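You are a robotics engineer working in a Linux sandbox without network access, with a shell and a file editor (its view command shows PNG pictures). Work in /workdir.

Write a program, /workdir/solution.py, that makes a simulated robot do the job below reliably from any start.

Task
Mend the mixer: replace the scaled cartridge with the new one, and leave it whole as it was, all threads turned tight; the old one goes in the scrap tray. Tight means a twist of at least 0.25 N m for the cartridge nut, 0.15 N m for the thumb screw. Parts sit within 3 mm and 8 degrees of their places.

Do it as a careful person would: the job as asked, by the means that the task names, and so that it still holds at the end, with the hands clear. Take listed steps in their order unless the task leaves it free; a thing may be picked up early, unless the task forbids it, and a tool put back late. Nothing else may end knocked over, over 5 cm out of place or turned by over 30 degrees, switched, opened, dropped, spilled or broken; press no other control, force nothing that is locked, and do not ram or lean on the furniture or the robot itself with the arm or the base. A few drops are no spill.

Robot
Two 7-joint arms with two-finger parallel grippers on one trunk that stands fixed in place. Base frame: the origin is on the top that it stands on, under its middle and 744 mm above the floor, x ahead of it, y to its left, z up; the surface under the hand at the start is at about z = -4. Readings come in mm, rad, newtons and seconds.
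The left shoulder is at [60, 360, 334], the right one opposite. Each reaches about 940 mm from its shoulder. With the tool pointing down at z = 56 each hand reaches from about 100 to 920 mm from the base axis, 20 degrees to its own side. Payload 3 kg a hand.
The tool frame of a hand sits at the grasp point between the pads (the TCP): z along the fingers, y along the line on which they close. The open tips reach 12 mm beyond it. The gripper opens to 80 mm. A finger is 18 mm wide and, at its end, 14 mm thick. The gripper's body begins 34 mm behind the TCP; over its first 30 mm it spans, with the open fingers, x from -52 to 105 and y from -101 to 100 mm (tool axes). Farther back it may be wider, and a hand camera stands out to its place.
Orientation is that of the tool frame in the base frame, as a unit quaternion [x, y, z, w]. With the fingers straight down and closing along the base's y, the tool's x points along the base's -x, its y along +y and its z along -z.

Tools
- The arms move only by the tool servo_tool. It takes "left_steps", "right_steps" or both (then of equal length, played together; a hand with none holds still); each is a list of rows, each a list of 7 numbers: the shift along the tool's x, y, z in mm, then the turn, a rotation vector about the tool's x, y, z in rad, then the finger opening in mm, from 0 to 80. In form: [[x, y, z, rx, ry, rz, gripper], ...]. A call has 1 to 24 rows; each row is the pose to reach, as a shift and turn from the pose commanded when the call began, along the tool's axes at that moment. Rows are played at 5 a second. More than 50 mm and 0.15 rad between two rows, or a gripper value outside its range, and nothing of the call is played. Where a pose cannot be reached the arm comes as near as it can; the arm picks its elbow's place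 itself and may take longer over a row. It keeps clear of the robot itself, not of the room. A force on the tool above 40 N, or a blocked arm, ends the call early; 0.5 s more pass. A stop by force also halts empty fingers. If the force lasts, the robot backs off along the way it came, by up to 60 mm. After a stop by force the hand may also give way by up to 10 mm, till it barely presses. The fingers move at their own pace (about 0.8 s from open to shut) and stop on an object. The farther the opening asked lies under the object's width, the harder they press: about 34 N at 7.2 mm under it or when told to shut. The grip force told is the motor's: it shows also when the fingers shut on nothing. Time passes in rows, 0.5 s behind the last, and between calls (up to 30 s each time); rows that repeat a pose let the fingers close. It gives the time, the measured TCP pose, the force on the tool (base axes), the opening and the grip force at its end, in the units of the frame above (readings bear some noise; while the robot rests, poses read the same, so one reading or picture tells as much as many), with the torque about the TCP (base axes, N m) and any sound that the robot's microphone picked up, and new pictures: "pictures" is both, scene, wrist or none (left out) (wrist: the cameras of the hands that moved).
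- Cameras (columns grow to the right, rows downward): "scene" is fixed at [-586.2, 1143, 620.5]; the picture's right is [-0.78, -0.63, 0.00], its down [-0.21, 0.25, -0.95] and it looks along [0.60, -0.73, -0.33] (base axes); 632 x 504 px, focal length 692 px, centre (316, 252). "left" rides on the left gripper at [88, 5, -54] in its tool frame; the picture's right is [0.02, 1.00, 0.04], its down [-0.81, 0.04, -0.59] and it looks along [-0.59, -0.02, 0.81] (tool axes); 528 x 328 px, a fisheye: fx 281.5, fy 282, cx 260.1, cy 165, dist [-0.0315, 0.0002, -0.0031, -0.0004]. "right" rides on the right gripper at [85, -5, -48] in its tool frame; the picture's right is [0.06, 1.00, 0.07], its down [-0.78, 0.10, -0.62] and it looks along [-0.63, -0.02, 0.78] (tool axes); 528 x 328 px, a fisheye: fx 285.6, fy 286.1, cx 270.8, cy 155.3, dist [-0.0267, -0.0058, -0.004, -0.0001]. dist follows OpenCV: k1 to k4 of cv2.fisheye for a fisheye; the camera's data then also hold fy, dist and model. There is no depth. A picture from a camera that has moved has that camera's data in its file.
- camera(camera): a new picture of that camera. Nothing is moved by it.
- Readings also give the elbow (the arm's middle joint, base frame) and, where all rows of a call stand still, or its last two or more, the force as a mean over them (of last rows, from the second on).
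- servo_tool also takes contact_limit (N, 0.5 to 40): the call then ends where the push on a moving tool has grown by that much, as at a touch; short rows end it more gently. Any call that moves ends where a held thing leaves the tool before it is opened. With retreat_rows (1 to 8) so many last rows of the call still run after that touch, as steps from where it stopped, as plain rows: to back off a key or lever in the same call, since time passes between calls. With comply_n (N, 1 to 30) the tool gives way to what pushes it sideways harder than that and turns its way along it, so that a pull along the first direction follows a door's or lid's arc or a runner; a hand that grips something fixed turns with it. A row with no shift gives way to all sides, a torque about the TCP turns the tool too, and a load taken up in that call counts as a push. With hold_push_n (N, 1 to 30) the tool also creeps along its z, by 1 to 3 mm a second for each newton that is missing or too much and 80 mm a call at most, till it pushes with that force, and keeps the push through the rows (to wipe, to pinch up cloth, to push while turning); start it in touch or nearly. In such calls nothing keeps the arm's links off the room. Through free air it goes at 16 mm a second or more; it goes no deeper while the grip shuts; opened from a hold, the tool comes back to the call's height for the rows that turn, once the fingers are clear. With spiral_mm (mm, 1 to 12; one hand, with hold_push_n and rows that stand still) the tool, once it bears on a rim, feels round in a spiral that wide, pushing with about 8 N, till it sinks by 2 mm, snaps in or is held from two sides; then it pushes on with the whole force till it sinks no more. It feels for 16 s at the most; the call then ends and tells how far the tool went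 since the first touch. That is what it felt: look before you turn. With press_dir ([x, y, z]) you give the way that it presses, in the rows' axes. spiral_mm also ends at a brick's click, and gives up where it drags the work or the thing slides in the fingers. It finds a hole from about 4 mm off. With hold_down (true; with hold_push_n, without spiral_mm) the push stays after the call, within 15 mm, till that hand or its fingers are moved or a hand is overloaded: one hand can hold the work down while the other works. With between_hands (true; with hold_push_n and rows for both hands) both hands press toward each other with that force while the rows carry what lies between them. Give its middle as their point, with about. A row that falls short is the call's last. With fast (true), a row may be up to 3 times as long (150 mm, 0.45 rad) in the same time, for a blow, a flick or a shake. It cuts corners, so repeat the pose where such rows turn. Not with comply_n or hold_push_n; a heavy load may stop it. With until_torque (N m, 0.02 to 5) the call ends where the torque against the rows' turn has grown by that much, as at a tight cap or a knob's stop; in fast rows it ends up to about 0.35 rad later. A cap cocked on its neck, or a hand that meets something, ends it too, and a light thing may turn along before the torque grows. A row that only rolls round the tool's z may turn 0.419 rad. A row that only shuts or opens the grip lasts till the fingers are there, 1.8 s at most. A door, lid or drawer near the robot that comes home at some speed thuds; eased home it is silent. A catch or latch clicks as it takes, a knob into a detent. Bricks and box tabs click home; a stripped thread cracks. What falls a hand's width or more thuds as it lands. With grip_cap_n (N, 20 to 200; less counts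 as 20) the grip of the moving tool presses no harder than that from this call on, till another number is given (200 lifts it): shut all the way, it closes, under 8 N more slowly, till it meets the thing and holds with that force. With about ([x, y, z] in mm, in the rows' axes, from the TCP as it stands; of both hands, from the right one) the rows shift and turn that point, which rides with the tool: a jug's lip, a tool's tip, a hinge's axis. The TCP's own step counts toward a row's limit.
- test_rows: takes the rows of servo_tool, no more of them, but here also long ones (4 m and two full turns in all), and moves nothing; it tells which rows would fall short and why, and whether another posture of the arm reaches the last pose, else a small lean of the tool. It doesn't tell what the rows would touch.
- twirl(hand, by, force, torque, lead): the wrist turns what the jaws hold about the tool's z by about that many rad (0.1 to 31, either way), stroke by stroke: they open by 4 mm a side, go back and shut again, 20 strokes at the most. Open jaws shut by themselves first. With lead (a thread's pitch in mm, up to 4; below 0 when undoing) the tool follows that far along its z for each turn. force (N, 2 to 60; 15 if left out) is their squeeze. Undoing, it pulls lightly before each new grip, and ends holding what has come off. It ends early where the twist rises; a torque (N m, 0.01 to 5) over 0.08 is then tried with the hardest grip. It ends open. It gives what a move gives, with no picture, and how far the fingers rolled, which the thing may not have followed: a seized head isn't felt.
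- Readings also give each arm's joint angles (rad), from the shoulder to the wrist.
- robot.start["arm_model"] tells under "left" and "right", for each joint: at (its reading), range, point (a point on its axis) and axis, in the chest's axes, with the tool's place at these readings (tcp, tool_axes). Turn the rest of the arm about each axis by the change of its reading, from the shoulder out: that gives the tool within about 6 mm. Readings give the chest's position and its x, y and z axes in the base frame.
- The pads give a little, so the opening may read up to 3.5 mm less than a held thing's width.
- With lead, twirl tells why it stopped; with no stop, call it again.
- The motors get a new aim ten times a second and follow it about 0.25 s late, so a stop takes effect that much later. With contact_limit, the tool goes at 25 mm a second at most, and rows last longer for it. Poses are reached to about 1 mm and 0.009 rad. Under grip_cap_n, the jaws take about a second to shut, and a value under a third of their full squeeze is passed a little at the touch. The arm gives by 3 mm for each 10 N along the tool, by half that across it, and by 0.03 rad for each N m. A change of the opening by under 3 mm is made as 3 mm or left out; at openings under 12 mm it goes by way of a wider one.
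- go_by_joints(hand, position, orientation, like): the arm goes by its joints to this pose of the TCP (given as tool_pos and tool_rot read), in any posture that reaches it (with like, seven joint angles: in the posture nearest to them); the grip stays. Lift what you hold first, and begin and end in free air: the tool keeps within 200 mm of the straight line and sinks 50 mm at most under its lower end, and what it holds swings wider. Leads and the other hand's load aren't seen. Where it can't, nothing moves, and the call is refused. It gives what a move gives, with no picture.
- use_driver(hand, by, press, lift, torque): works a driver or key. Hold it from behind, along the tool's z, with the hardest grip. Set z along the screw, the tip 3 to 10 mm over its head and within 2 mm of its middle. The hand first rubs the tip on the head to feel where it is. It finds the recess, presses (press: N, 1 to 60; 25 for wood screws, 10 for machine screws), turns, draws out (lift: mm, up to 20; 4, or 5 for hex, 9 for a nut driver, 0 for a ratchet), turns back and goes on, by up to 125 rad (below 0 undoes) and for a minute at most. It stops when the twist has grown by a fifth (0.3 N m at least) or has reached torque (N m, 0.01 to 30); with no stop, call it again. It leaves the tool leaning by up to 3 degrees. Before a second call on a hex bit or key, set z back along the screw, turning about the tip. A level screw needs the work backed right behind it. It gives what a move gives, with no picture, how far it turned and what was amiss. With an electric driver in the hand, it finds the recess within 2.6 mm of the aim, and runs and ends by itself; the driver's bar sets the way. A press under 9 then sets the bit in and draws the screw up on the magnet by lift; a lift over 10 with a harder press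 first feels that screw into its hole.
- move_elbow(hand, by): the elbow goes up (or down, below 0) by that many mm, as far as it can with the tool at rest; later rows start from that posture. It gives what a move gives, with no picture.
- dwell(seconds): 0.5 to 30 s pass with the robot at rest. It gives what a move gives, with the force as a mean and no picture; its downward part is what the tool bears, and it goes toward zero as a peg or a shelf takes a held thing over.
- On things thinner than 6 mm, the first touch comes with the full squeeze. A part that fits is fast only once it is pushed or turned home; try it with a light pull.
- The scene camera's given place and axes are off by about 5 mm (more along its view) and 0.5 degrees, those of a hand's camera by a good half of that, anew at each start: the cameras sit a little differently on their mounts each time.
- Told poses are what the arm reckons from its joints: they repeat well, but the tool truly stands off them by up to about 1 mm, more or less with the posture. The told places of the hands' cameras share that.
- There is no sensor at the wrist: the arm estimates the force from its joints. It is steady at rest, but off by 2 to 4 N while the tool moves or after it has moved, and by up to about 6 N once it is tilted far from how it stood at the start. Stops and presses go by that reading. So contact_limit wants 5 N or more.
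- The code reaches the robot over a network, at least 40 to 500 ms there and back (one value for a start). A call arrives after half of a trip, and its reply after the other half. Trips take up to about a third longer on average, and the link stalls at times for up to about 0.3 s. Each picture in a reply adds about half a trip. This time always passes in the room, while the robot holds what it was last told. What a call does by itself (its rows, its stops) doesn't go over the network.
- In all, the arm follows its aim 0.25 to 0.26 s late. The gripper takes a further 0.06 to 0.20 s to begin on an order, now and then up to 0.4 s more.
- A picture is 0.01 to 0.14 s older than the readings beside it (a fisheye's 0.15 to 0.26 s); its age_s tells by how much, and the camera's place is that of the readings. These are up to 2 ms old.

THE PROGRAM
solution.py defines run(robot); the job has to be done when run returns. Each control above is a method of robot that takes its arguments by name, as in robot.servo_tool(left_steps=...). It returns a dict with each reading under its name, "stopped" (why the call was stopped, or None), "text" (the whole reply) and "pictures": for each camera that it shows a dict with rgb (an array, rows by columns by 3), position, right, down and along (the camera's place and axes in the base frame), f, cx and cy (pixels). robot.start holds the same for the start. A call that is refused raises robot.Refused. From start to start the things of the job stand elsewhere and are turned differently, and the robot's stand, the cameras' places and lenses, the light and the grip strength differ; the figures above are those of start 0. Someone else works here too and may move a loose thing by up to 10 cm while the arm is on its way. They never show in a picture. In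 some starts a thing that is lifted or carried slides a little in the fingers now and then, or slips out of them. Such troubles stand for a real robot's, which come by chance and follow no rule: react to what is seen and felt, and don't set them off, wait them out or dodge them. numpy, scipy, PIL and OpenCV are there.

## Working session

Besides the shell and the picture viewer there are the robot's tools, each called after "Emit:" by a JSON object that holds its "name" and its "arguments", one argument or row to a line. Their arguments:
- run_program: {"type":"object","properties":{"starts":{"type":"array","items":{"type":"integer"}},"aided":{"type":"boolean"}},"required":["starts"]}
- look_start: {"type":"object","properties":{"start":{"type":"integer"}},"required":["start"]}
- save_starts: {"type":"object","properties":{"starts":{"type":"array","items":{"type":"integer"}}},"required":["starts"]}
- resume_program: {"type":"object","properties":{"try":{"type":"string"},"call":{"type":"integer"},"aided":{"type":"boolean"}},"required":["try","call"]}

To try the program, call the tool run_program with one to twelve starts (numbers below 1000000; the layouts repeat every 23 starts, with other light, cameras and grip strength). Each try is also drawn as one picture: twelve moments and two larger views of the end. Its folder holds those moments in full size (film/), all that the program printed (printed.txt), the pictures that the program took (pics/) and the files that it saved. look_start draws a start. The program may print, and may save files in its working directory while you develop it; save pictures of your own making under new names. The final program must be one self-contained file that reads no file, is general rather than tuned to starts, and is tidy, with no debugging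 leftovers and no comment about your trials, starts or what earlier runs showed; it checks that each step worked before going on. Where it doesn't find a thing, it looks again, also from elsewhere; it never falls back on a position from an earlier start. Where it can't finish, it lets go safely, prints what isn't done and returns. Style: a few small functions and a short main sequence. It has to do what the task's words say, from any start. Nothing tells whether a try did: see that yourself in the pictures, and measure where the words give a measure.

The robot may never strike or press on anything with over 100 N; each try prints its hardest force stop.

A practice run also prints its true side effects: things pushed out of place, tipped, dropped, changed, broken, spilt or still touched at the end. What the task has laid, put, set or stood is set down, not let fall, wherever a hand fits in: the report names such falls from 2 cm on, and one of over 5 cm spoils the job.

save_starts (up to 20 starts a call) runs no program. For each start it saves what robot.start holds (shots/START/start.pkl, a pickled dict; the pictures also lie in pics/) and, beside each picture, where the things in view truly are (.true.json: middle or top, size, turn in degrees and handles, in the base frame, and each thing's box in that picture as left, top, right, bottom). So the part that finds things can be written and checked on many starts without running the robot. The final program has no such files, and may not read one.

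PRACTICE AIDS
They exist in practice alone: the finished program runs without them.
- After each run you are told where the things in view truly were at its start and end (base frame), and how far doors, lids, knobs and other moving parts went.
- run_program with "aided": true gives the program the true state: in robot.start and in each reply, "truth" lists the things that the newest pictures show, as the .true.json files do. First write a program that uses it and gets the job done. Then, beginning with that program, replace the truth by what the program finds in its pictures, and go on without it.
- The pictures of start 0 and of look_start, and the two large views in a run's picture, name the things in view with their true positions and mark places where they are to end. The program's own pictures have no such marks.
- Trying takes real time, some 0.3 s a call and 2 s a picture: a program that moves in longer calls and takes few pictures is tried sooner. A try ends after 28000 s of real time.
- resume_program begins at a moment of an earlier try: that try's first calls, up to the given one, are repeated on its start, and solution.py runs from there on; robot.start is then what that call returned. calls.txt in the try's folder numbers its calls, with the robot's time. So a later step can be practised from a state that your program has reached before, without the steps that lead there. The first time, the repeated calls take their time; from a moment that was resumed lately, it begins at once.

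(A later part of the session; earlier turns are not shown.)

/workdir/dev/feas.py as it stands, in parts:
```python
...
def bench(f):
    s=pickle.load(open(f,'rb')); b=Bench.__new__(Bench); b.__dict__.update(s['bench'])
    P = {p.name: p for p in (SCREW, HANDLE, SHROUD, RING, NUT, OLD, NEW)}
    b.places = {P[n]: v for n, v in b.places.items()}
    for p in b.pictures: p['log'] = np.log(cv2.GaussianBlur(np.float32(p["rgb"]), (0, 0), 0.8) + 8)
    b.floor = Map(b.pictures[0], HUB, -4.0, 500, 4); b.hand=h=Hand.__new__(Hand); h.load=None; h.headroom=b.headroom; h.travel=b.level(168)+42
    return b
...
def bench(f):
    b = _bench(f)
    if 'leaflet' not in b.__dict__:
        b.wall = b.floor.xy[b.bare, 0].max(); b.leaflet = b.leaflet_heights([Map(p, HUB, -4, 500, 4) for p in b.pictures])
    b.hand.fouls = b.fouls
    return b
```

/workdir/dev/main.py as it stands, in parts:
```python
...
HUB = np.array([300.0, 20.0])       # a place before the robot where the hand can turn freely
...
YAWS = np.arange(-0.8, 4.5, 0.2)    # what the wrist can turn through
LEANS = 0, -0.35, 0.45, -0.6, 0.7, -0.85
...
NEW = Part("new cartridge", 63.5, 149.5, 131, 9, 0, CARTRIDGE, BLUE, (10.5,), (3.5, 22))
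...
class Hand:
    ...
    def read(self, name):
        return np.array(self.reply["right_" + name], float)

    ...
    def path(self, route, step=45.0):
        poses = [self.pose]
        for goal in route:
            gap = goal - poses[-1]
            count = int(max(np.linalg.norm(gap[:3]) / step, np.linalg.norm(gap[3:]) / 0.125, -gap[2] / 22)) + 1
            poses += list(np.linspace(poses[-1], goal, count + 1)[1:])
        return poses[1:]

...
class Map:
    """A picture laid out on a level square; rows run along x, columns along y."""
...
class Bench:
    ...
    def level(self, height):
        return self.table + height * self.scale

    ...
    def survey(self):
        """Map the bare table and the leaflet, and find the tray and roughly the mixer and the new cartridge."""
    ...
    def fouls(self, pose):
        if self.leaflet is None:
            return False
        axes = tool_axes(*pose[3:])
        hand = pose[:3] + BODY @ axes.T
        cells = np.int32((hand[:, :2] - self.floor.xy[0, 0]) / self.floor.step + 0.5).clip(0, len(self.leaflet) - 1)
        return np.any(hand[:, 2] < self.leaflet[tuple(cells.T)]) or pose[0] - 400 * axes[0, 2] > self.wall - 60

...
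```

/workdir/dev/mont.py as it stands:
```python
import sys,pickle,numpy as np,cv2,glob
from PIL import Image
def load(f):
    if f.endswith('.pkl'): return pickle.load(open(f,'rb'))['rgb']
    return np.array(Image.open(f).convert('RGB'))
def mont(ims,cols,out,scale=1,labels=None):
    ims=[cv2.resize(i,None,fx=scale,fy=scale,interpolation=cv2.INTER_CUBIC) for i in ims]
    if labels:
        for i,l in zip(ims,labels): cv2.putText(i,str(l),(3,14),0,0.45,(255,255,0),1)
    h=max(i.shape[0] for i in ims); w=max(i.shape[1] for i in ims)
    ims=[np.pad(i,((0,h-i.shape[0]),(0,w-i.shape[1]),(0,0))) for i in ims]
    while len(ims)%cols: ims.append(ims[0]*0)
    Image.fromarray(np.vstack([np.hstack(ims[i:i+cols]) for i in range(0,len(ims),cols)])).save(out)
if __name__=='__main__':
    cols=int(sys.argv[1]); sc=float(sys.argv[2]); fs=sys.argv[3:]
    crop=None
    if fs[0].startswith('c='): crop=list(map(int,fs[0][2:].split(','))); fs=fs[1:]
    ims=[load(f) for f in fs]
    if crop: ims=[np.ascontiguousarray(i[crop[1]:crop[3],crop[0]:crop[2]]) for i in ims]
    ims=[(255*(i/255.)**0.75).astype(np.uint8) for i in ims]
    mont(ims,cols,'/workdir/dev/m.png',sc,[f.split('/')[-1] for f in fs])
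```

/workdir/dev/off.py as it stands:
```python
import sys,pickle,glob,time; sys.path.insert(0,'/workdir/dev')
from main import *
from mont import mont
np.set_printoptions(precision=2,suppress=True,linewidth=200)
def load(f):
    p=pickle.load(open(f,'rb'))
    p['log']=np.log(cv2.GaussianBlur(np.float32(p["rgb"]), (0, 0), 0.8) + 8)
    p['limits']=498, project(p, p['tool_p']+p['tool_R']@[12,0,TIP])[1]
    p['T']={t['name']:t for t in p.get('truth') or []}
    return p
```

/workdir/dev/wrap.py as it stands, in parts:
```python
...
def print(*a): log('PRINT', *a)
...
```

```bash
cd /workdir/dev && sed -n 640,920p main.py; cat wrap.py; cat smoke.py
```

```text
    def set_down(self, part, place=None, yaws=YAWS, lean=None):
        """Stand the carried part at a place, or else at a free one."""
        hand, bench = self.hand, self.bench
        place = bench.free_place() if place is None else place
        poses = [[*place, bench.table + hand.hang, yaw, hand.pose[4] if lean is None else lean]
                 for yaw in ([self.seat(part)[3]] if part is HANDLE else yaws)]
        if not -7 < hand.lower(hand.approach(bench.ranked(poses, part.width), 15)) < 14:
            raise Trouble("it does not come to rest where it should")
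        bench.places[part] = place
        self.release()
        hand.rise(50)

    def touch(self, pose, over):
        """The height of what lies under the shut fingertips, within some way of a pose."""
        self.hand.approach([pose], over)
        self.hand.jaws(0)
        self.hand.lower(raised(pose, -over))
        height = self.hand.pos[2] - TIP
        self.hand.rise(20)
        if height < pose[2] - TIP - over:
            raise Trouble("there is nothing to touch")
        return height

    def feel(self, part, force=8.0):
        """Press on the part's place with the fingertips; tell how far too high it stands."""
        pose = self.hand.approach([self.at_mixer(part.top)], 30)
        self.hand.jaws(part.core * self.bench.scale)
        high = self.hand.lower(pose, force)
        self.hand.move(raised(pose, 30))
        return high

    def see_screw(self):
        sight = self.bench.find(SCREW, self.bench.axis, self.bench.level(SCREW.top))
        if not sight:
            raise Trouble("the mixer is not in sight")
        return sight

    def measure(self, part):
        """Find the mixer by its screw; feel the table, the mixer's size and its axis, and true the camera."""
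        hand, bench = self.hand, self.bench
        bench.survey()
        bench.table = self.touch(np.array([*bench.free_place(), bench.table + TIP, WORK_YAW, 0]), 20)
        bench.axis = self.see_screw()[0]
        bench.scale = (self.touch(self.at_mixer(part.top), 25) - bench.table) / part.top
        hand.travel = bench.level(part.top) + 42
        seen, picture = self.see_screw()
        bench.lever = bench.lever_angle(picture, seen, bench.level(HANDLE.top))
        self.straddle([self.at_mixer(part.tips)], part.width)
        for side in (-1, 1, -1, 1):
            hand.roll(WORK_YAW + side * 0.7)
            hand.move(self.at_mixer(part.tips, hand.pose[3]))
            self.shut_on(part.width)
            across = hand.axes[:2, 1]
            bench.axis = bench.axis + across * ((hand.pos[:2] - bench.axis) @ across)
            self.release()
        hand.roll(WORK_YAW)
        error = picture["hand"].T @ [*bench.axis - seen, 0]
        bench.mount_error += error
        for picture in bench.pictures:
            picture["position"] += picture["hand"] @ error

    def strokes(self, part, way):
        """Grip a threaded part anew for each stroke, out (way 1) or in (-1); give the yaw to turn to."""
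        hand, turns, home = self.hand, 0.0, self.at_mixer(part.tips)
        self.straddle([raised(home, 3)], part.width)
        begin, end = hand.roll_range(home)[::way]
        while turns < 2.5 * THREAD_TURNS and begin != end:
            out = min(turns, THREAD_TURNS) if way > 0 else max(THREAD_TURNS - turns, 0)
            hand.move([*raised(home, out * part.pitch)[:3], hand.pose[3], 0], step=20)
            hand.roll(begin)
            self.shut_on(part.width)
            yield end
            turns += max(abs(hand.pose[3] - begin) / (2 * np.pi), 0.2)
        raise Trouble("the thread does not come to its end")

    def unscrew(self, part):
        """Turn a part out until it follows a light pull, and leave it standing on its thread."""
        hand = self.hand
        for yaw in self.strokes(part, 1):
            hand.roll(yaw)
            before = hand.pos[2]
            hand.rise(4)
            free = hand.pos[2] > before + 2
            hand.rise(-4)
            self.release(12)
            if free:
                return hand.roll(WORK_YAW)

    def tighten(self, part):
        """Turn a part in until the twist that the fingers hold against it shows that it is tight."""
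        hand, firm = self.hand, 0
        for yaw in self.strokes(part, -1):
            hand.rise(-2)
            hand.roll(yaw + 0.25, pace=0.2, until_torque=part.tight + 0.12)
            hand.roll(hand.pose[3] - 0.15, pace=0.03)
            twist = hand.read("wrist_torque")[2]
            self.release(12)
            firm += twist - hand.read("wrist_torque")[2] > 1.15 * part.tight
            if firm == 2:
                break
        hand.roll(WORK_YAW)
        if abs(self.feel(part)) > 2:
            raise Trouble("it is tight short of its place")

    def take_off(self, part):
        """Lift a part off the mixer and stand it on the table."""
        if part not in self.bench.places:
            self.grip(part, [self.seat(part)])
            self.set_down(part)

    def stand_up(self, part):
        """Stand a lying part up by leaning the hand; where that cannot be done, lay it in the open."""
        hand, bench, way = self.hand, self.bench, self.bench.find_lying(part)
        hold, swing_by = (OLD, np.pi / 2) if part in (OLD, NEW) else (part, 1.22)
        poses = self.lying_grips(part, hold.width, [(way, 0.8), (way + np.pi, -0.42)])
        if not hand.plan(poses, 35, [20]):
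            return self.lay_in_the_open(part, way)
        self.grip(part, poses, hold)
        hand.hang = bench.scale * heading(swing_by) @ [part.radius, 2 / 3 * part.height]
        self.set_down(part, lean=hand.pose[4] - swing_by * np.cos(hand.pose[3] - way))

    def lay_in_the_open(self, part, way):
        """Take a lying part by its sides, or else by its neck or its ends, and lay it with its top toward free room."""
        hand, bench, waist = self.hand, self.bench, self.bench.places[part]
        holds = [(3, way, 2 * part.radius), (3, way + np.pi / 2, part.height)]
        if part in (OLD, NEW):
            holds = [(32, way, 2 * part.radius), (6, way, OLD.width), (48, way, 2 * part.radius), (-4, way, OLD.width)]
        for back, yaw, width in holds:
            bench.places[part] = waist - back * bench.scale * heading(way)
            poses = self.lying_grips(part, width, [(yaw + by, lean) for by in (0, np.pi) for lean in LEANS])
            if hand.plan(poses, 35, [1]):
                break
        self.grip(part, poses, replace(part, tips=part.foot + part.radius + 1.5 - TIP, width=width))
        place, (z, yaw) = bench.free_place(), hand.pose[2:4]
        roomy = bench.ranked([[*place + back * heading(to), z, to, 0.8] for to in YAWS], 2 * part.radius + 5)
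        self.set_down(part, place, [WORK_YAW + wrap(yaw + pose[3] - way - WORK_YAW) for pose in roomy[:7]])

    def lying_grips(self, part, width, turns):
        place = *self.bench.places[part], self.bench.level(part.radius + 1.5)
        return self.bench.ranked([[*place, WORK_YAW + wrap(yaw - WORK_YAW), lean] for yaw, lean in turns], width)

    def fetch(self, part, lean=0.0):
        """Find a part on the table and lift it upright; from a cramped place it is first moved into the open."""
        bench = self.bench
        top = bench.level(part.height)
        for _ in range(5):
            sight = bench.find(part, bench.places[part], top + 12 * (part is HANDLE))
            if not sight:
                bench.search(part)
                sight = bench.find(part, bench.places[part], top + 12 * (part is HANDLE))
            if not sight and part not in (HANDLE, RING):
                self.stand_up(part)
                continue
            if sight:
                (place, picture), yaws = sight, YAWS
                bench.places[part] = place
                if part is HANDLE:
                    yaws = [1.8 + wrap(bench.lever_angle(picture, place, top) - 0.5 - 1.8)]
                if part is NEW:
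                    flats = bar_angle(picture, place, top, (-5, 5), np.array([3.3, 6.3]) * bench.scale)
                    yaws = wrap(flats, np.pi) + np.array([0, np.pi])
                poses = [[*place, bench.level(part.tips - part.foot) + TIP, yaw, lean] for yaw in yaws]
                if plan := self.hand.plan(bench.ranked(poses, part.width), 35, [20, 6]):
                    return self.grip(part, plan[:1])
            hold = OLD if part is NEW else part
            z = bench.level(max(hold.tips - hold.foot, 4)) + TIP
            poses = [[*bench.places[part], z, yaw, tilt] for yaw in YAWS for tilt in LEANS]
            self.grip(part, bench.ranked(poses, hold.width), hold)
            self.set_down(part)
        raise Trouble("it cannot be taken up")

    def scrap(self, part):
        """Draw the old cartridge and stand it in the tray, leaning the hand if the tray asks for it."""
        bench = self.bench
        for _ in range(3):
            tray = bench.find_tray()
            if part in bench.places and np.linalg.norm(bench.places[part] - tray) < 10:
                return
            lean = np.clip((np.linalg.norm(tray - RIGHT_BASE) - STRETCH) / 170, -0.65, 0)
            if part in bench.places:
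                self.fetch(part, lean)
            else:
                self.grip(part, bench.ranked([self.at_mixer(part.tips, yaw, lean) for yaw in YAWS], part.width))
            self.set_down(part, tray)
        raise Trouble("it is not in the tray")

    def refit(self, part):
        """Bring a part to the mixer, lower it to its place and press it home."""
        hand, pose = self.hand, self.seat(part)
        if part in self.bench.places:
            self.fetch(part)
            hand.approach([pose], self.bench.level(RIM if part is NEW else NEW.top) + hand.hang + 6 - pose[2])
            push = 22 if part is NEW else 10
            if hand.lower(pose, push) > 13:
                hand.play([[0, 0, 0, 0, 0, 0, 0]] * 2, hold_push_n=10, spiral_mm=4)
                hand.resync()
                if hand.lower(np.array([*hand.pose[:2], *pose[2:]]), push) > 13:
                    raise Trouble("it does not go on")
            self.release()
            del self.bench.places[part]
        if abs(self.press_home(part)) > 3.5:
            raise Trouble("it is not in its place")

    def press_home(self, part):
        """Press a part down on the mixer and tell how far too high it stays; one that is stuck is taken off."""
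        high = self.feel(part, 30 if part in (SHROUD, OLD, NEW) else 8) - THREAD_TURNS * part.pitch
        if high > 3.5:
            perch = min(high, (OLD.top - part.foot) * self.bench.scale)
            hold = OLD if part is NEW else part
            self.grip(part, [raised(self.seat(hold), perch)], hold)
            self.set_down(part)
        return high

    def recover(self, part):
        """After trouble, set down what the hand carries; else let go, and find out where a lost part went."""
        hand, places = self.hand, self.bench.places
        if hand.load and abs(hand.read("opening") - hand.held) < 3:
            return self.set_down(part)
        fell, place = hand.load, hand.pos[:2]
        self.release(25)
        if fell:
            places.pop(part, None)
            if (part is OLD and NEW not in places) or self.press_home(part) < -3:
                places[part] = place
                self.bench.search(part)

    def withdraw(self, part):
        """Put down whatever the hand still holds, and lift it clear."""
        hand = self.hand
        if hand.load:
            hand.lower(raised(hand.pose, self.bench.table + hand.hang - hand.pose[2]))
            self.bench.places[part] = hand.pos[:2]
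        self.release(25)
        hand.move(backed(hand.pose, hand.travel - 22))

    def attempt(self, step, part):
        """Try a step a few times; tell whether it worked."""
        for action in [step, self.recover] * 5:
            try:
                if action == step and self.hand.load:
                    self.withdraw(part)
                action(part)
                if action == step:
                    return True
            except (Trouble, self.hand.robot.Refused) as trouble:
                print(f"{action.__name__} {part.name}: {trouble}")
        return False


def park_left_arm(robot):
    """Fold the left arm, swing it out to its side and stretch it there, which frees the room over the mixer."""
    start = -robot.start["left_joint angles"][0]
    stops = [(a, 380, 511, -0.55, 2.15, 1.54) for a in np.linspace(start, 1.85, int(abs(1.85 - start) / 1.2) + 2)]
    for angle, reach, z, shoulder, elbow, wrist in [*stops, (1.85, 603, 577, 0.25, 1.1, 1.79)]:
        joints = [-angle, shoulder, 0, elbow, 0, wrist, -0.5]
        with suppress(robot.Refused):
            swing(robot, "left", LEFT_BASE + reach * heading(angle), z, angle - 0.5, joints)


def run(robot):
    park_left_arm(robot)
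    job = Job(robot)
    steps = [(job.measure, SCREW), (job.unscrew, SCREW), (job.take_off, HANDLE), (job.take_off, SHROUD),
             (job.take_off, RING), (job.unscrew, NUT), (job.take_off, NUT), (job.scrap, OLD),
             (job.refit, NEW), (job.refit, NUT), (job.tighten, NUT), (job.refit, RING),
             (job.refit, SHROUD), (job.refit, HANDLE), (job.tighten, SCREW), (job.scrap, OLD)]
    while steps and (job.attempt(*steps[0]) or (steps[0] in steps[1:] and OLD in job.bench.places)):
        steps.pop(0)
    if steps:
        job.attempt(job.withdraw, steps[0][1])
        print("Not done:", ", ".join(f"{step.__name__} {part.name}" for step, part in steps))


# ---------------- development wrapper ----------------
import pickle, traceback, base64, zlib
LOG = open('log.txt', 'w'); ST = dict(depth=0, clock=0, n=0, truth={}, tests=0, tag='', calls=0, k=0, texts=[])
RESUME = None; INJECT = None; VERBOSE = False; LAST = 99
def log(*a): _print('%5.0f' % ST['clock'], ' ' * ST['depth'], *a, file=LOG, flush=True)
_print = print
def print(*a): log('PRINT', *a)
def fmt(v):
    if isinstance(v, Part): return v.name
    if isinstance(v, dict): return '{}'
    if isinstance(v, (float, np.floating)): return '%.2f' % v
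    if isinstance(v, np.ndarray) and v.ndim == 1 and len(v) < 8: return '[' + ' '.join('%.1f' % x if abs(x) > 7 else '%.2f' % x for x in v) + ']'
    if isinstance(v, (list, tuple, np.ndarray)): return '(' + ', '.join(fmt(x) for x in v) + ')' if len(v) < 6 and not (len(v) > 1 and isinstance(v[0], list)) else '<%d>' % len(v)
    return str(v)[:60]
class Spy:
    def __init__(s, r): s.r, s.start, s.Refused = r, r.start, r.Refused
    def __getattr__(s, name):
        def call(**k):
            fake = INJECT(k) if INJECT and name == 'servo_tool' else None
            ST['calls'] += 1
            r = getattr(s.r, name)(**k)
            if fake:
                ST['calls'] += 1; r = dict(s.r.servo_tool(right_steps=[[0] * 7] * 2)); r['stopped'] = 'INJECTED: the held thing left the tool'
                ST['calls'] += 1; s.r.servo_tool(right_steps=[[0] * 7])
            ST['clock'] = r.get('clock', ST['clock'])
            if name == 'test_rows':
                ST['tests'] += 1; ST['last_test'] = r['text']
                if VERBOSE: log('test', len(k['right_steps']), fmt(ST['trial']), r['text'][:200].replace('right hand would fall short:', ''))
                return r
            extra = [l[:150] for l in r['text'].split('\n') if not l.startswith(('left', 'right', 'chest', 'clock', 'head ', 'stops so', 'hardest', 'stopped', 'picture')) and l.strip()]
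            if r['stopped'] and 'asked' not in r['stopped']: log('STOP', r['stopped'][:120])
            if extra and name != 'camera': log('NOTE', extra)
            if 'right_elbow' in r and (r['right_elbow'][1] < ST.get('ey', -400) - 5 or (abs(r['right_joint angles'][2]) > ST.get('q3', 1.2) + 0.1)):
                ST['ey'] = min(r['right_elbow'][1], ST.get('ey', -400)); ST['q3'] = max(ST.get('q3', 1.2), abs(r['right_joint angles'][2])); log('ELBOW', r['right_elbow'], r['right_joint angles'])
            if name == 'move_elbow': log('RAISE', ST.get('el'), '->', r['right_elbow'], r['right_joint angles'][:3])
            ST['el'] = r.get('right_elbow')
            if 'right_wrist_torque' in r: ST['tz'] = (ST.get('tz', (0, 0))[1], r['right_wrist_torque'][2])
            if name == 'camera' and 'hand' in ST:
                pic = dict(r['pictures']['right']); pic['truth'] = r.get('truth'); ST['n'] += 1
                ST['truth'] = {t['name']: t for t in pic['truth'] or []}; ST.setdefault('all', {}).update(ST['truth'])
                pic.update(tool_p=ST['hand'].pos, tool_R=ST['hand'].axes, mount_error=ST['job'].bench.mount_error.copy())
                pickle.dump(pic, open('p%03d_%s.pkl' % (ST['n'], ST['tag']), 'wb'))
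            return r
        return call
def true(part, key='truth'):
    return next((t for n, t in ST.get(key, {}).items() if part.name in n), None)
def tell(job, part, what):
    if not ST['aided']: return
    tag, ST['tag'] = ST['tag'], what; job.hand.robot.camera(camera='right'); t = true(part); h = job.hand; ST['tag'] = tag
    if t: log('TRUE', what, part.name, t['centre'], 'yaw', t['yaw'], 'tilt', t['tilt'], t['foot_top_z'], 'rel', fmt(h.axes.T @ (t['centre'] - h.pos)), fmt(h.pose), 'p%d' % ST['n'])
def dump(job, name):
    d = {k: v for k, v in job.bench.__dict__.items() if k not in ('hand', 'shifts')}
    d['places'] = {p.name: v for p, v in d['places'].items()}
    if 'pictures' in d: d['pictures'] = [{k: v for k, v in p.items() if k != 'log'} for p in d['pictures']]; d.pop('floor')
    j = {k: ({p.name for p in v} if isinstance(v, set) else v) for k, v in job.__dict__.items() if k not in ('hand', 'bench')}
    pickle.dump(dict(bench=d, job=j, travel=job.hand.travel, calls=ST['calls'], k=ST['k'], n=ST['n']), open(name, 'wb'))
def restore(job, s):
    b = job.bench; b.__dict__.update(s['bench']); job.hand.travel = s['travel']
    P = {p.name: p for p in (SCREW, HANDLE, SHROUD, RING, NUT, OLD, NEW)}
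    job.__dict__.update({k: ({P[n] for n in v} if isinstance(v, set) else v) for k, v in s['job'].items()})
    b.places = {P[n]: v for n, v in b.places.items()}
    for p in b.pictures: p['log'] = np.log(cv2.GaussianBlur(np.float32(p["rgb"]), (0, 0), 0.8) + 8)
    b.floor = Map(b.pictures[0], HUB, -4.0, 500, 4)
def spy(owner, name, after=None, quiet=False, before=None):
    f = owner.get(name) if isinstance(owner, dict) else getattr(owner, name, None)
    if f is None: return
    def g(*a, **k):
        args = ', '.join(fmt(x) for x in a if not isinstance(x, (Hand, Bench, Job)))
        if before: before(*a)
        if not quiet: log(name, args)
        ST['depth'] += 1; n = ST['tests']
        try: out = f(*a, **k)
        except Trouble as e:
            if not getattr(e, 'told', 0): log('TROUBLE in', name, str(e)[:80], fmt(ST['hand'].pose), 'open', ST['hand'].read('opening'), 'call', ST['calls'], ST.get('last_test', '')[28:130] if 'no way' in str(e) else ''); e.told = 1
            raise
        finally: ST['depth'] -= 1
        if out is not None and (name != 'approach' or ST['tests'] - n > 1): log(name if quiet else ' ', '->', fmt(out), 'tests %d' % (ST['tests'] - n) if name == 'approach' else 'p%d' % ST['n'] if 'match' in name else '')
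        if after: after(out, *a)
        return out
    g.__name__ = name
    if isinstance(owner, dict): owner[name] = g
    else: setattr(owner, name, g)
def after_find(out, bench, part, *a):
    t = true(SCREW if part is HANDLE else part)
    if t: log('  TRUE', t['centre'], 'yaw', (true(part) or t)['yaw'], 'tilt', t['tilt'], 'err', fmt(out[0] - t['centre'][:2]) if out else None)
def before_search(bench, part, *a): ST['all'] = {}; ST['tag'] = 'search'; dump(ST['job'], 'search%03d_%s.st' % (ST['n'], part.name.replace(' ', '-')))
def after_search(out, bench, part, *a):
    ST['tag'] = 'again'; log('  FELL found', fmt(bench.places[part]))
    for p in [part] + [SCREW] * (part is HANDLE):
        t = true(p, 'all')
        log('  TRUE FELL', p.name, *([t['centre'], 'yaw', t['yaw'], 'tilt', t['tilt'], t['foot_top_z']] if t else ['unseen']))
def after_measure(out, job, *a):
    b = job.bench; log('MEASURED', fmt(b.axis), 'table %.1f scale %.3f lever %.1f' % (b.table, b.scale, np.degrees(b.lever) - 270), 'mount', fmt(b.mount_error), 'tray', fmt(b.tray))
def after_release(out, job, *a):
    if ST.get('step') == 'tighten': log('twist %.2f yaw %.2f z %.1f grip %.0f' % (ST['tz'][0] - ST['tz'][1], job.hand.pose[3], job.hand.pos[2], ST.get('ff', 0)))
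def after_shut(out, job, *a): ST['ff'] = job.hand.read('finger_force')
_attempt = Job.attempt
def attempt(job, step, part):
    ST['k'] += 1
    if RESUME and ST['k'] < RESUME['k'] or ST['k'] > LAST: return True
    if RESUME and ST['k'] == RESUME['k']: restore(job, RESUME)
    ST.update(step=step.__name__, part=part, tag=part.name.split()[0 if 'cartridge' == part.name.split()[-1] else -1])
    dump(job, 'step%02d.st' % ST['k']); log('STEP', ST['k'], step.__name__, part.name, 'call', ST['calls'])
    ok = _attempt(job, step, part); tell(job, part, 'done')
    return ok
Job.attempt = attempt
spy(Job, 'measure', after_measure, quiet=True); spy(Job, 'fetch', quiet=True); spy(Job, 'feel', quiet=True); spy(Job, 'touch', quiet=True)
spy(Hand, 'unwind')
for n in ('recover', 'stand_up', 'tip_over', 'relocate'): spy(Job, n)
for n in ('unscrew', 'take_off', 'scrap', 'refit', 'tighten', 'straddle'): spy(Job, n, quiet=True)
spy(Job, 'grip', lambda out, job, *a: tell(job, ST['part'], 'held'), quiet=True)
spy(Job, 'set_down', lambda out, job, part, *a: ST['step'] != 'take_off' and tell(job, part, 'set'), quiet=True)
spy(Job, 'release', after_release, quiet=True); spy(Job, 'shut_on', after_shut, quiet=True)
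spy(Bench, 'find', after_find); spy(Bench, 'find_tray', quiet=True); spy(Bench, 'search', after_search, before=before_search); spy(Hand, 'lower', quiet=True); spy(Hand, 'approach', quiet=True)
spy(Bench, 'find_lying', quiet=True)
for n in ('bar_angle',): spy(globals(), n, quiet=True)
_init, _run, _reach, _park = Job.__init__, run, Hand.reachable, park_left_arm
def init(self, robot): _init(self, robot); ST['hand'], ST['job'] = self.hand, self
def reach(self, poses): ST['trial'] = poses[-1]; return _reach(self, poses)
Job.__init__, Hand.reachable = init, reach
def park_left_arm(robot):
    if not RESUME: _park(robot)
def run(robot):
    ST['aided'] = 'truth' in robot.start or bool(RESUME)
    if RESUME: ST['calls'] = RESUME['calls']
    try: _run(Spy(robot)); log('END')
    except Exception as e: log('CRASH', traceback.format_exc())
    _print('\n' * 1500)
import sys,re; sys.path.insert(0,'/workdir/dev')
from off import *
from feas import bench
for d in sorted(glob.glob('/workdir/runs/068_*')+glob.glob('/workdir/runs/074_*'))[:23]:
    b=bench(d+'/step09.st'); it=iter(list(b.pictures)); b.look=lambda *a:next(it); b.shifts=cycle([0]); ax=b.axis; pl=dict(b.places); b.survey(); b.axis=ax; b.places=pl
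    f=lambda at,z:''.join('#' if b.fouls(np.array([*at,z,y,0])) else '.' for y in YAWS[::2])
    print(d[-3:],f(ax,b.level(113)+6),f(b.places[NEW],b.level(50)+6),*[f(b.places[p],14) for p in (HANDLE,SHROUD,RING,NUT)],f(b.free_place(),55))
```

```bash
cd /workdir/dev && time python3 smoke.py; cat feas.py | head -40; cat off.py; cat moved.py; ls ../runs | tail -30
```

```text
300 .............. .............. .............. .............. .............. .............. ..............
301 .............. .............. .............. .............. .............. .............. ..............
302 .............. .............. .............. .............. .............. .............. #.#.......##..
303 .............. .............. .............. .............. .............. .............. ..............
304 .............. .............# .............. .............. .............. .............. ..............
305 .............. .............. .............. .............. .............. .............. ..............
306 .............. .............. .............. .............. .............. .............. ..............
307 .............. .............. .............. .............. .............. .............. ..............
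308 .............. .............. .............. .............. .............. .............. ..............
309 .............. .............. .............. .............. .............. .............. ..............
310 .............. ############## .............. .............. .............. .............. ..............
311 .............. .........###.. .............. .............. .............. .............. ....##..##..##
312 .............. .............. .............. .............. .............. .............. ..............
313 .............. .............. .............. .............. .............. .............. .............#
314 .............. .........#.... .............. .............. .............. .............. #.##......####
315 .............. .............. .............. .............. .............. .............. ..............
316 .............. .............. .............. .............. .............. .............. ..............
317 .............. .............. .............. .............. .............. .............. ..............
318 .............. .............. .............. .............. .............. .............. ..............
319 .............. .#......##..## .............. .............. .............. .............. ..............
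320 .............. ##......##.### .............. .............. .............. .............. ..............
321 .............. .............. .............. .............. .............. .............. ..............
322 .............. .............. .............. .............. .............. .............. ..............
import sys,pickle; sys.path.insert(0,'/workdir/dev')
import main
from main import *
def bench(f):
    s=pickle.load(open(f,'rb')); b=Bench.__new__(Bench); b.__dict__.update(s['bench'])
    P = {p.name: p for p in (SCREW, HANDLE, SHROUD, RING, NUT, OLD, NEW)}
    b.places = {P[n]: v for n, v in b.places.items()}
    for p in b.pictures: p['log'] = np.log(cv2.GaussianBlur(np.float32(p["rgb"]), (0, 0), 0.8) + 8)
    b.floor = Map(b.pictures[0], HUB, -4.0, 500, 4); b.hand=h=Hand.__new__(Hand); h.load=None; h.headroom=b.headroom; h.travel=b.level(168)+42
    return b
def table(b,place,z,width):
    for lean in sorted(LEANS):
        ok=[tuple(p) for p in b.ranked([[*place,z,y,lean] for y in YAWS],width)]
        print('%5.2f'%lean,''.join('#' if (*place,z,y,lean) in ok else '.' for y in YAWS))
if __name__=='__main__':
    b=bench('/workdir/runs/045_start131/step09.st'); b.places[NEW]=p=np.array([95,154.2])
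    for tips in (114,118):
        print(tips); table(b,p,b.level(tips-63.5)+TIP,22.5)
_bench = bench
def bench(f):
    b = _bench(f)
    if 'leaflet' not in b.__dict__:
        b.wall = b.floor.xy[b.bare, 0].max(); b.leaflet = b.leaflet_heights([Map(p, HUB, -4, 500, 4) for p in b.pictures])
    b.hand.fouls = b.fouls
    return b
import sys,pickle,glob,time; sys.path.insert(0,'/workdir/dev')
from main import *
from mont import mont
np.set_printoptions(precision=2,suppress=True,linewidth=200)
def load(f):
    p=pickle.load(open(f,'rb'))
    p['log']=np.log(cv2.GaussianBlur(np.float32(p["rgb"]), (0, 0), 0.8) + 8)
    p['limits']=498, project(p, p['tool_p']+p['tool_R']@[12,0,TIP])[1]
    p['T']={t['name']:t for t in p.get('truth') or []}
    return p
import sys,glob,pickle
last={}
for f in sorted(glob.glob('/workdir/runs/'+sys.argv[1]+'/p*.pkl')):
    for t in pickle.load(open(f,'rb')).get('truth') or []:
        if t['name'] in ('leaflet','scrap tray','screw rest'):
            c=t['centre'][:2]
            if t['name'] in last and max(abs(a-b) for a,b in zip(c,last[t['name']]))>2: print(f.split('/')[-2:],t['name'],last[t['name']],c)
            last[t['name']]=c
068_start311
069_start306
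070_start306
071_start306
072_start306
073_start306
074_start312
074_start313
074_start314
074_start315
074_start316
074_start317
074_start318
074_start319
074_start320
074_start321
074_start322
074_start329
075_start305
075_start306
075_start308
075_start310
075_start311
075_start312
075_start313
075_start314
075_start315
075_start316
075_start318
075_start322
real	0m12.206s
user	0m11.726s
sys	0m0.840s
```

```bash
cd /workdir/dev && cat > lf.py <<'E'
import sys,re; sys.path.insert(0,'/workdir/dev')
from off import *
from feas import bench
ims=[]
for n in sys.argv[1:]:
    d=sorted(glob.glob('/workdir/runs/068_start'+n)+glob.glob('/workdir/runs/074_start'+n))[0]
    b=bench(d+'/step09.st'); it=iter(list(b.pictures)); b.look=lambda *a:next(it); b.shifts=cycle([0]); ax=b.axis; pl=dict(b.places); b.survey(); b.axis=ax; b.places=pl
    v=Map(b.pictures[0],HUB,b.table,500,2)
    im=np.uint8(np.clip(np.exp(v.colour)-8,0,255))
    v2=Map(b.pictures[1],HUB,b.table,500,2)
    im2=np.uint8(np.clip(np.exp(v2.colour)-8,0,255))
    h=cv2.resize(np.float32(b.leaflet),im.shape[:2],interpolation=0)
    for I in (im,im2):
        for lv,c in ((0,(255,0,0)),(60,(255,255,0)),(100,(0,255,0)),(200,(0,255,255))):
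            m=h>lv; I[m&~ndimage.binary_erosion(m)]=c
        for p in [b.axis,*b.places.values()]:
            cv2.circle(I,tuple(int(x) for x in ((p-v.xy[0,0])/2)[::-1]),6,(255,0,255),1)
    ims.append(np.hstack([im[::-1,::-1],im2[::-1,::-1]]))
    print(n,b.places[NEW],b.axis,b.wall)
    for lean in sorted(LEANS): print('%5.2f'%lean,''.join('#' if b.fouls(np.array([*b.places[NEW],b.level(50)+6,y,lean])) else '.' for y in YAWS), ''.join('#' if b.fouls(np.array([*b.places[NEW],b.level(67)+6,y,lean])) else '.' for y in YAWS))
cv2.imwrite('/tmp/lf.png',np.vstack(ims)[...,::-1])
E
python3 lf.py 310 320; grep -h -A12 '"leaflet"' ../shots/11/pics/*scene*.true.json | tr -d ' \n'; ls ../shots | tr '\n' ' '
```

```text
310 [339. 269.] [149.15 194.03] 652.0
-0.85 #####...........########### #####...........###########
-0.60 #####...........########### #####...........###########
-0.35 ######.........############ #####..........############
 0.00 #######.################### ######..###..##############
 0.45 #####################.##### #####################.#####
 0.70 #####################..#### ####################...##..
320 [193.5 182. ] [131.42 151.1 ] 612.0
-0.85 #................########## #................##########
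-0.60 ##..............########### ##..............###########
-0.35 ##..............####.###### ##..............####.######
 0.00 ###............####...##### ###............####...#####
 0.45 #####.#####.######......... #####.#####.######.........
 0.70 .################.......... .################..........
{"time_s":0.0,"things":[{"name":"newcartridge","centre":[338.0,270.0,33.0],"size":[34.0,34.0,84.0],"yaw":-133.0,"tilt":0,"foot_top_z":[-9.0,75.0],"box":[398,231,416,265]},{"name":"mixerhandle","centre":[116.0,191.0,132.0],"size":[41.0,106.0,20.0],"yaw":-84.0,"tilt":2,"foot_top_z":[120.0,144.0],"box":[305,268,358,305]},{"name":"tapshroud","centre":[149.0,194.0,110.0],"size":[46.0,46.0,23.0],"yaw":-84.0,"tilt":0,"foot_top_z":[98.0,122.0],"box":[334,281,359,301]},{"name":"thumbscrew","centre":[149.0,194.0,143.0],"size":[21.0,21.0,25.0],"yaw":-149.0,"tilt":0,"foot_top_z":[130.0,155.0],"box":[341,268,353,281]},{"name":"scrap","top":[207.0,-19.0,-5.0],"size":[127.0,106.0],"yaw":-103.0},{"name":"leaflet","centre":[387.0,569.0,135.0],"size":[455.0,209.0,287.0],"yaw":-79.0,"tilt":0,"foot_top_z":[-9.0,278.0],"box":[267,10,463,242]}]}0 1 10 11 12 13 14 15 16 17 18 19 2 20 21 22 3 4 5 6 7 8 9 
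```

View /tmp/lf.png

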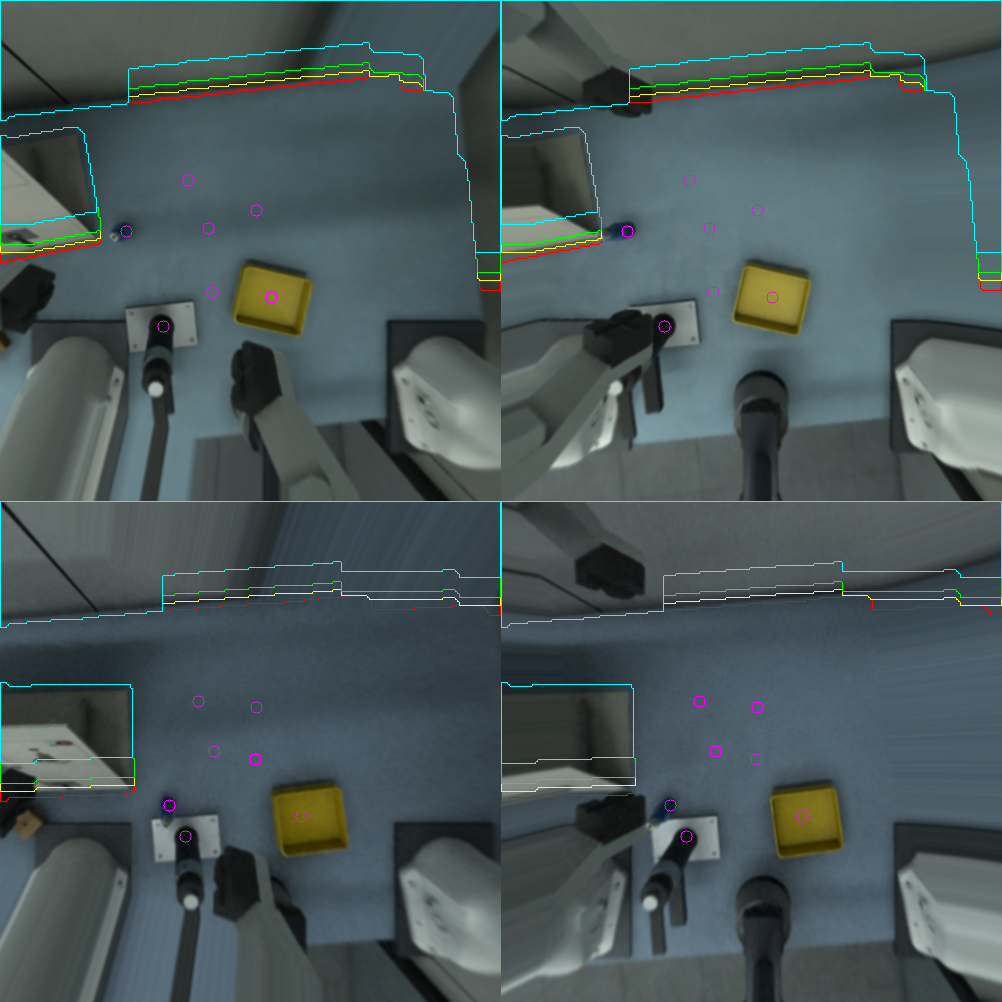

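```bash
cd /workdir && cat dev/main.py dev/wrap.py > solution.py && echo "def tell(*a): pass" >> solution.py && python3 -c "import ast;ast.parse(open('solution.py').read())"; cat dev/sum2.sh dev/sum3.sh
```

```text
for d in /workdir/runs/$1_*; do echo "== $(basename $d) last: $(grep STEP $d/log.txt | tail -1 | cut -c8-44) | $(tail -1 $d/log.txt | cut -c1-30)"; grep -hE "leant|TROUBLE|CRASH|Error|TRUE FELL|Not done|INJECT |recover " $d/log.txt | grep -v "PRINT [a-z]" | sed 's/  */ /g; s/TROUBLE in //; s/the held thing left the tool/SLIP/; s/ call [0-9]*//; s/TRUE FELL/ =/' | cut -c1-${W:-110} | awk '{k=$0; sub(/^ *[0-9]+/,"",k); if(k ~ /^ recover/){ if(p) printf " <%s>", substr(k,10); p=0; next} if(!(k in s)){s[k]=1; printf "%s%s", (n++?"\n":""), $0; p=1} else p=0} END{if(n) print ""}' | head -${N:-12}; done
for d in /workdir/runs/$1_*; do s=${d##*start}; echo "$s L$((s%23)) elbow $(grep ELBOW $d/log.txt | tr -d '[],' | awk '{if($4<m)m=$4}END{print m}') unwind $(grep -c unwind $d/log.txt) raise $(grep -c RAISE $d/log.txt) twist $(grep -h twist $d/log.txt | awk '$3>0.14{printf "%s ",$3}') feel $(grep -h 'feel ->' $d/log.txt | awk '{printf "%.1f ",$4}')"; done
```

Emit:
{"name": "run_program", "arguments": {
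  "starts": [305,306,308,310,311,312,313,314,315,316,319,320],
  "aided": true
}}

```text
start 305: the program ran to its end; ended at 1018 s after 778 calls; force stops 0; side effects: none; picture: runs/076_start305/film.png
truly, at the start (base frame, mm): new cartridge middle [238.0, 345.0, 40.0], turned -42.0 degrees; mixer handle middle [167.0, 172.0, 149.0], turned -99.0 degrees; tap shroud middle [202.0, 166.0, 124.0], turned -99.0 degrees; thumb screw middle [202.0, 166.0, 159.0], turned 2.0 degrees; scrap top [195.0, -67.0, -2.0], turned -90.0 degrees; leaflet middle [442.0, 346.0, 118.0], turned -99.0 degrees
truly, at the end (base frame, mm): new cartridge middle [202.0, 167.0, 108.0], turned 81.0 degrees; mixer handle middle [166.0, 172.0, 149.0], turned -99.0 degrees; tap shroud middle [202.0, 166.0, 125.0], turned -99.0 degrees; thumb screw middle [202.0, 166.0, 159.0], turned 73.0 degrees; scaled cartridge middle [194.0, -70.0, 44.0], turned -7.0 degrees; scrap top [195.0, -67.0, -2.0], turned -90.0 degrees; scrap tray middle [195.0, -67.0, 8.0], turned -90.0 degrees

start 306: the program ran to its end; ended at 979 s after 1908 calls; force stops 0; side effects: none; picture: runs/076_start306/film.png
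truly, at the start (base frame, mm): new cartridge middle [26.0, 201.0, 40.0], turned 26.0 degrees; mixer handle middle [132.0, 98.0, 150.0], turned -104.0 degrees; tap shroud middle [167.0, 90.0, 125.0], turned -104.0 degrees; thumb screw middle [167.0, 90.0, 160.0], turned 38.0 degrees; scrap top [145.0, -144.0, -2.0], turned -104.0 degrees; leaflet middle [483.0, 373.0, 135.0], turned -91.0 degrees; screw rest middle [293.0, 388.0, 5.0], turned 69.0 degrees
truly, at the end (base frame, mm): mixer handle middle [132.0, 99.0, 150.0], turned -104.0 degrees; tap shroud middle [167.0, 90.0, 126.0], turned -104.0 degrees; thumb screw middle [167.0, 90.0, 160.0], turned -116.0 degrees; scaled cartridge middle [147.0, -145.0, 44.0], turned -12.0 degrees; scrap top [145.0, -144.0, -2.0], turned -104.0 degrees; scrap tray middle [145.0, -144.0, 10.0], turned -104.0 degrees

start 308: the program ran to its end; ended at 1106 s after 732 calls; force stops 0; side effects: none; picture: runs/076_start308/film.png
truly, at the start (base frame, mm): new cartridge middle [149.0, 230.0, 36.0], turned -137.0 degrees; mixer handle middle [141.0, 92.0, 131.0], turned -90.0 degrees; tap shroud middle [173.0, 92.0, 110.0], turned -90.0 degrees; thumb screw middle [173.0, 92.0, 142.0], turned 39.0 degrees; scrap top [203.0, -118.0, -1.0], turned -103.0 degrees; leaflet middle [420.0, 367.0, 117.0], turned -109.0 degrees; scrap tray middle [203.0, -118.0, 10.0], turned -103.0 degrees
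truly, at the end (base frame, mm): mixer handle middle [141.0, 93.0, 133.0], turned -91.0 degrees; tap shroud middle [173.0, 92.0, 112.0], turned -161.0 degrees; thumb screw middle [173.0, 92.0, 141.0], turned -54.0 degrees; scaled cartridge middle [204.0, -121.0, 39.0], turned -10.0 degrees; scrap top [203.0, -118.0, -1.0], turned -103.0 degrees; scrap tray middle [203.0, -118.0, 10.0], turned -103.0 degrees

start 310: the program ran to its end; ended at 1106 s after 662 calls; force stops 0; side effects: none; picture: runs/076_start310/film.png
truly, at the start (base frame, mm): new cartridge middle [338.0, 270.0, 33.0], turned -133.0 degrees; mixer handle middle [117.0, 191.0, 132.0], turned -84.0 degrees; tap shroud middle [149.0, 194.0, 110.0], turned -84.0 degrees; thumb screw middle [149.0, 194.0, 143.0], turned -149.0 degrees; scrap top [207.0, -20.0, -5.0], turned -103.0 degrees; leaflet middle [387.0, 569.0, 135.0], turned -79.0 degrees
truly, at the end (base frame, mm): new cartridge middle [149.0, 194.0, 95.0], turned 96.0 degrees; mixer handle middle [116.0, 192.0, 133.0], turned -85.0 degrees; tap shroud middle [149.0, 194.0, 111.0], turned -84.0 degrees; thumb screw middle [149.0, 194.0, 142.0], turned -3.0 degrees; scaled cartridge middle [206.0, -23.0, 37.0], turned 9.0 degrees; scrap top [207.0, -20.0, -5.0], turned -103.0 degrees; scrap tray middle [207.0, -20.0, 5.0], turned -103.0 degrees

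start 311: the program ran to its end; ended at 1282 s after 687 calls; force stops 1, the hardest at 40 N; side effects: none; picture: runs/076_start311/film.png
truly, at the start (base frame, mm): new cartridge middle [315.0, 112.0, 41.0], turned -82.0 degrees; mixer handle middle [168.0, 124.0, 152.0], turned -104.0 degrees; tap shroud middle [203.0, 116.0, 126.0], turned -104.0 degrees; thumb screw middle [203.0, 116.0, 161.0], turned -104.0 degrees; leaflet middle [531.0, 282.0, 132.0], turned -100.0 degrees; screw rest middle [326.0, 451.0, 22.0], turned -122.0 degrees
truly, at the end (base frame, mm): new cartridge middle [203.0, 116.0, 110.0], turned -104.0 degrees; mixer handle middle [167.0, 125.0, 152.0], turned -104.0 degrees; tap shroud middle [203.0, 116.0, 127.0], turned -100.0 degrees; thumb screw middle [203.0, 116.0, 161.0], turned 92.0 degrees; scaled cartridge middle [167.0, -106.0, 45.0], turned -23.0 degrees; scrap tray middle [168.0, -102.0, 10.0], turned -105.0 degrees

start 312: the program ran to its end; ended at 789 s after 541 calls; force stops 0; side effects: none; picture: runs/076_start312/film.png
truly, at the start (base frame, mm): new cartridge middle [132.0, 188.0, 37.0], turned 134.0 degrees; mixer handle middle [144.0, -2.0, 134.0], turned -96.0 degrees; tap shroud middle [176.0, -5.0, 112.0], turned -96.0 degrees; thumb screw middle [176.0, -5.0, 144.0], turned 103.0 degrees; scrap top [183.0, -233.0, 0.0], turned -105.0 degrees; leaflet middle [461.0, 359.0, 130.0], turned -90.0 degrees; scrap tray middle [183.0, -233.0, 11.0], turned -105.0 degrees
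truly, at the end (base frame, mm): mixer handle middle [144.0, -1.0, 135.0], turned -96.0 degrees; tap shroud middle [176.0, -5.0, 114.0], turned -96.0 degrees; thumb screw middle [176.0, -5.0, 143.0], turned 13.0 degrees; scaled cartridge middle [183.0, -235.0, 41.0], turned -61.0 degrees; scrap tray middle [183.0, -233.0, 11.0], turned -105.0 degrees

start 313: the program ran to its end; ended at 924 s after 604 calls; force stops 2, the hardest at 40 N; side effects: none; picture: runs/076_start313/film.png
truly, at the start (base frame, mm): mixer handle middle [105.0, 117.0, 130.0], turned -104.0 degrees; tap shroud middle [135.0, 109.0, 109.0], turned -104.0 degrees; thumb screw middle [135.0, 109.0, 140.0], turned -162.0 degrees; scrap top [89.0, -146.0, -1.0], turned -104.0 degrees; leaflet middle [421.0, 411.0, 129.0], turned -111.0 degrees
truly, at the end (base frame, mm): mixer handle middle [104.0, 117.0, 131.0], turned -104.0 degrees; tap shroud middle [136.0, 109.0, 110.0], turned -103.0 degrees; thumb screw middle [135.0, 109.0, 139.0], turned 59.0 degrees; scaled cartridge middle [90.0, -148.0, 39.0], turned -1.0 degrees; scrap top [89.0, -146.0, -1.0], turned -104.0 degrees; scrap tray middle [89.0, -146.0, 11.0], turned -104.0 degrees

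start 314: the program ran to its end; ended at 913 s after 615 calls; force stops 0; side effects: none; picture: runs/076_start314/film.png
truly, at the start (base frame, mm): new cartridge middle [236.0, 287.0, 37.0], turned -3.0 degrees; mixer handle middle [152.0, 108.0, 144.0], turned -92.0 degrees; tap shroud middle [187.0, 107.0, 120.0], turned -92.0 degrees; thumb screw middle [187.0, 107.0, 156.0], turned -86.0 degrees; scrap top [209.0, -114.0, -5.0], turned -79.0 degrees; leaflet middle [472.0, 389.0, 127.0], turned -104.0 degrees
truly, at the end (base frame, mm): new cartridge middle [187.0, 108.0, 104.0], turned -92.0 degrees; mixer handle middle [151.0, 108.0, 145.0], turned -92.0 degrees; tap shroud middle [187.0, 107.0, 121.0], turned -91.0 degrees; thumb screw middle [187.0, 107.0, 155.0], turned 63.0 degrees; scaled cartridge middle [210.0, -115.0, 41.0], turned 0.0 degrees; scrap top [209.0, -114.0, -5.0], turned -79.0 degrees; scrap tray middle [209.0, -114.0, 6.0], turned -79.0 degrees

start 315: the program ran to its end; ended at 1039 s after 565 calls; force stops 0; side effects: none; picture: runs/076_start315/film.png
truly, at the start (base frame, mm): new cartridge middle [96.0, 155.0, 37.0], turned 40.0 degrees; mixer handle middle [142.0, 102.0, 146.0], turned -104.0 degrees; tap shroud middle [177.0, 93.0, 122.0], turned -104.0 degrees; thumb screw middle [177.0, 93.0, 159.0], turned -84.0 degrees; scrap top [126.0, -152.0, -5.0], turned -124.0 degrees; leaflet middle [524.0, 403.0, 121.0], turned -108.0 degrees
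truly, at the end (base frame, mm): new cartridge middle [178.0, 94.0, 106.0], turned 75.0 degrees; mixer handle middle [142.0, 103.0, 148.0], turned -105.0 degrees; tap shroud middle [178.0, 94.0, 123.0], turned -104.0 degrees; thumb screw middle [177.0, 93.0, 158.0], turned -115.0 degrees; scaled cartridge middle [126.0, -156.0, 41.0], turned -13.0 degrees; scrap top [126.0, -152.0, -5.0], turned -124.0 degrees; scrap tray middle [126.0, -152.0, 5.0], turned -124.0 degrees

start 316: the program ran to its end; ended at 815 s after 537 calls; force stops 0; side effects: none; picture: runs/076_start316/film.png
truly, at the start (base frame, mm): new cartridge middle [96.0, 170.0, 32.0], turned -23.0 degrees; mixer handle middle [155.0, 62.0, 128.0], turned -101.0 degrees; tap shroud middle [186.0, 57.0, 106.0], turned -101.0 degrees; thumb screw middle [186.0, 57.0, 138.0], turned 66.0 degrees; scrap top [173.0, -145.0, -5.0], turned -103.0 degrees; leaflet middle [507.0, 351.0, 129.0], turned -102.0 degrees; screw rest middle [282.0, 376.0, 15.0], turned -174.0 degrees
truly, at the end (base frame, mm): new cartridge middle [186.0, 57.0, 92.0], turned 80.0 degrees; mixer handle middle [155.0, 63.0, 129.0], turned -101.0 degrees; tap shroud middle [186.0, 56.0, 108.0], turned -100.0 degrees; thumb screw middle [186.0, 57.0, 137.0], turned 63.0 degrees; scaled cartridge middle [174.0, -145.0, 36.0], turned -20.0 degrees; scrap top [173.0, -145.0, -5.0], turned -103.0 degrees; scrap tray middle [173.0, -145.0, 6.0], turned -103.0 degrees

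start 319: the program ran to its end; ended at 1209 s after 646 calls; force stops 0; side effects: none; picture: runs/076_start319/film.png
truly, at the start (base frame, mm): new cartridge middle [244.0, 287.0, 40.0], turned -7.0 degrees; mixer handle middle [113.0, 187.0, 139.0], turned -86.0 degrees; tap shroud middle [146.0, 190.0, 117.0], turned -86.0 degrees; thumb screw middle [146.0, 190.0, 149.0], turned -167.0 degrees; scrap top [190.0, -47.0, 2.0], turned -95.0 degrees; leaflet middle [334.0, 594.0, 123.0], turned -88.0 degrees
truly, at the end (base frame, mm): new cartridge middle [146.0, 190.0, 102.0], turned -86.0 degrees; mixer handle middle [113.0, 188.0, 140.0], turned -86.0 degrees; tap shroud middle [145.0, 190.0, 118.0], turned -87.0 degrees; thumb screw middle [146.0, 190.0, 149.0], turned 112.0 degrees; scaled cartridge middle [189.0, -50.0, 44.0], turned 7.0 degrees; scrap top [190.0, -46.0, 2.0], turned -95.0 degrees; scrap tray middle [190.0, -46.0, 13.0], turned -95.0 degrees

start 320: the program ran to its end; ended at 830 s after 541 calls; force stops 0; side effects: none; picture: runs/076_start320/film.png
truly, at the start (base frame, mm): new cartridge middle [194.0, 188.0, 34.0], turned 58.0 degrees; mixer handle middle [100.0, 149.0, 130.0], turned -86.0 degrees; tap shroud middle [131.0, 151.0, 108.0], turned -86.0 degrees; thumb screw middle [131.0, 151.0, 138.0], turned -86.0 degrees; scrap top [174.0, -83.0, -2.0], turned -83.0 degrees; leaflet middle [320.0, 477.0, 127.0], turned -89.0 degrees
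truly, at the end (base frame, mm): new cartridge middle [132.0, 151.0, 94.0], turned 94.0 degrees; mixer handle middle [100.0, 149.0, 130.0], turned -86.0 degrees; tap shroud middle [131.0, 151.0, 109.0], turned -86.0 degrees; thumb screw middle [131.0, 151.0, 138.0], turned 77.0 degrees; scaled cartridge middle [171.0, -82.0, 38.0], turned -17.0 degrees; scrap top [174.0, -83.0, -2.0], turned -83.0 degrees; scrap tray middle [174.0, -83.0, 9.0], turned -83.0 degrees
```

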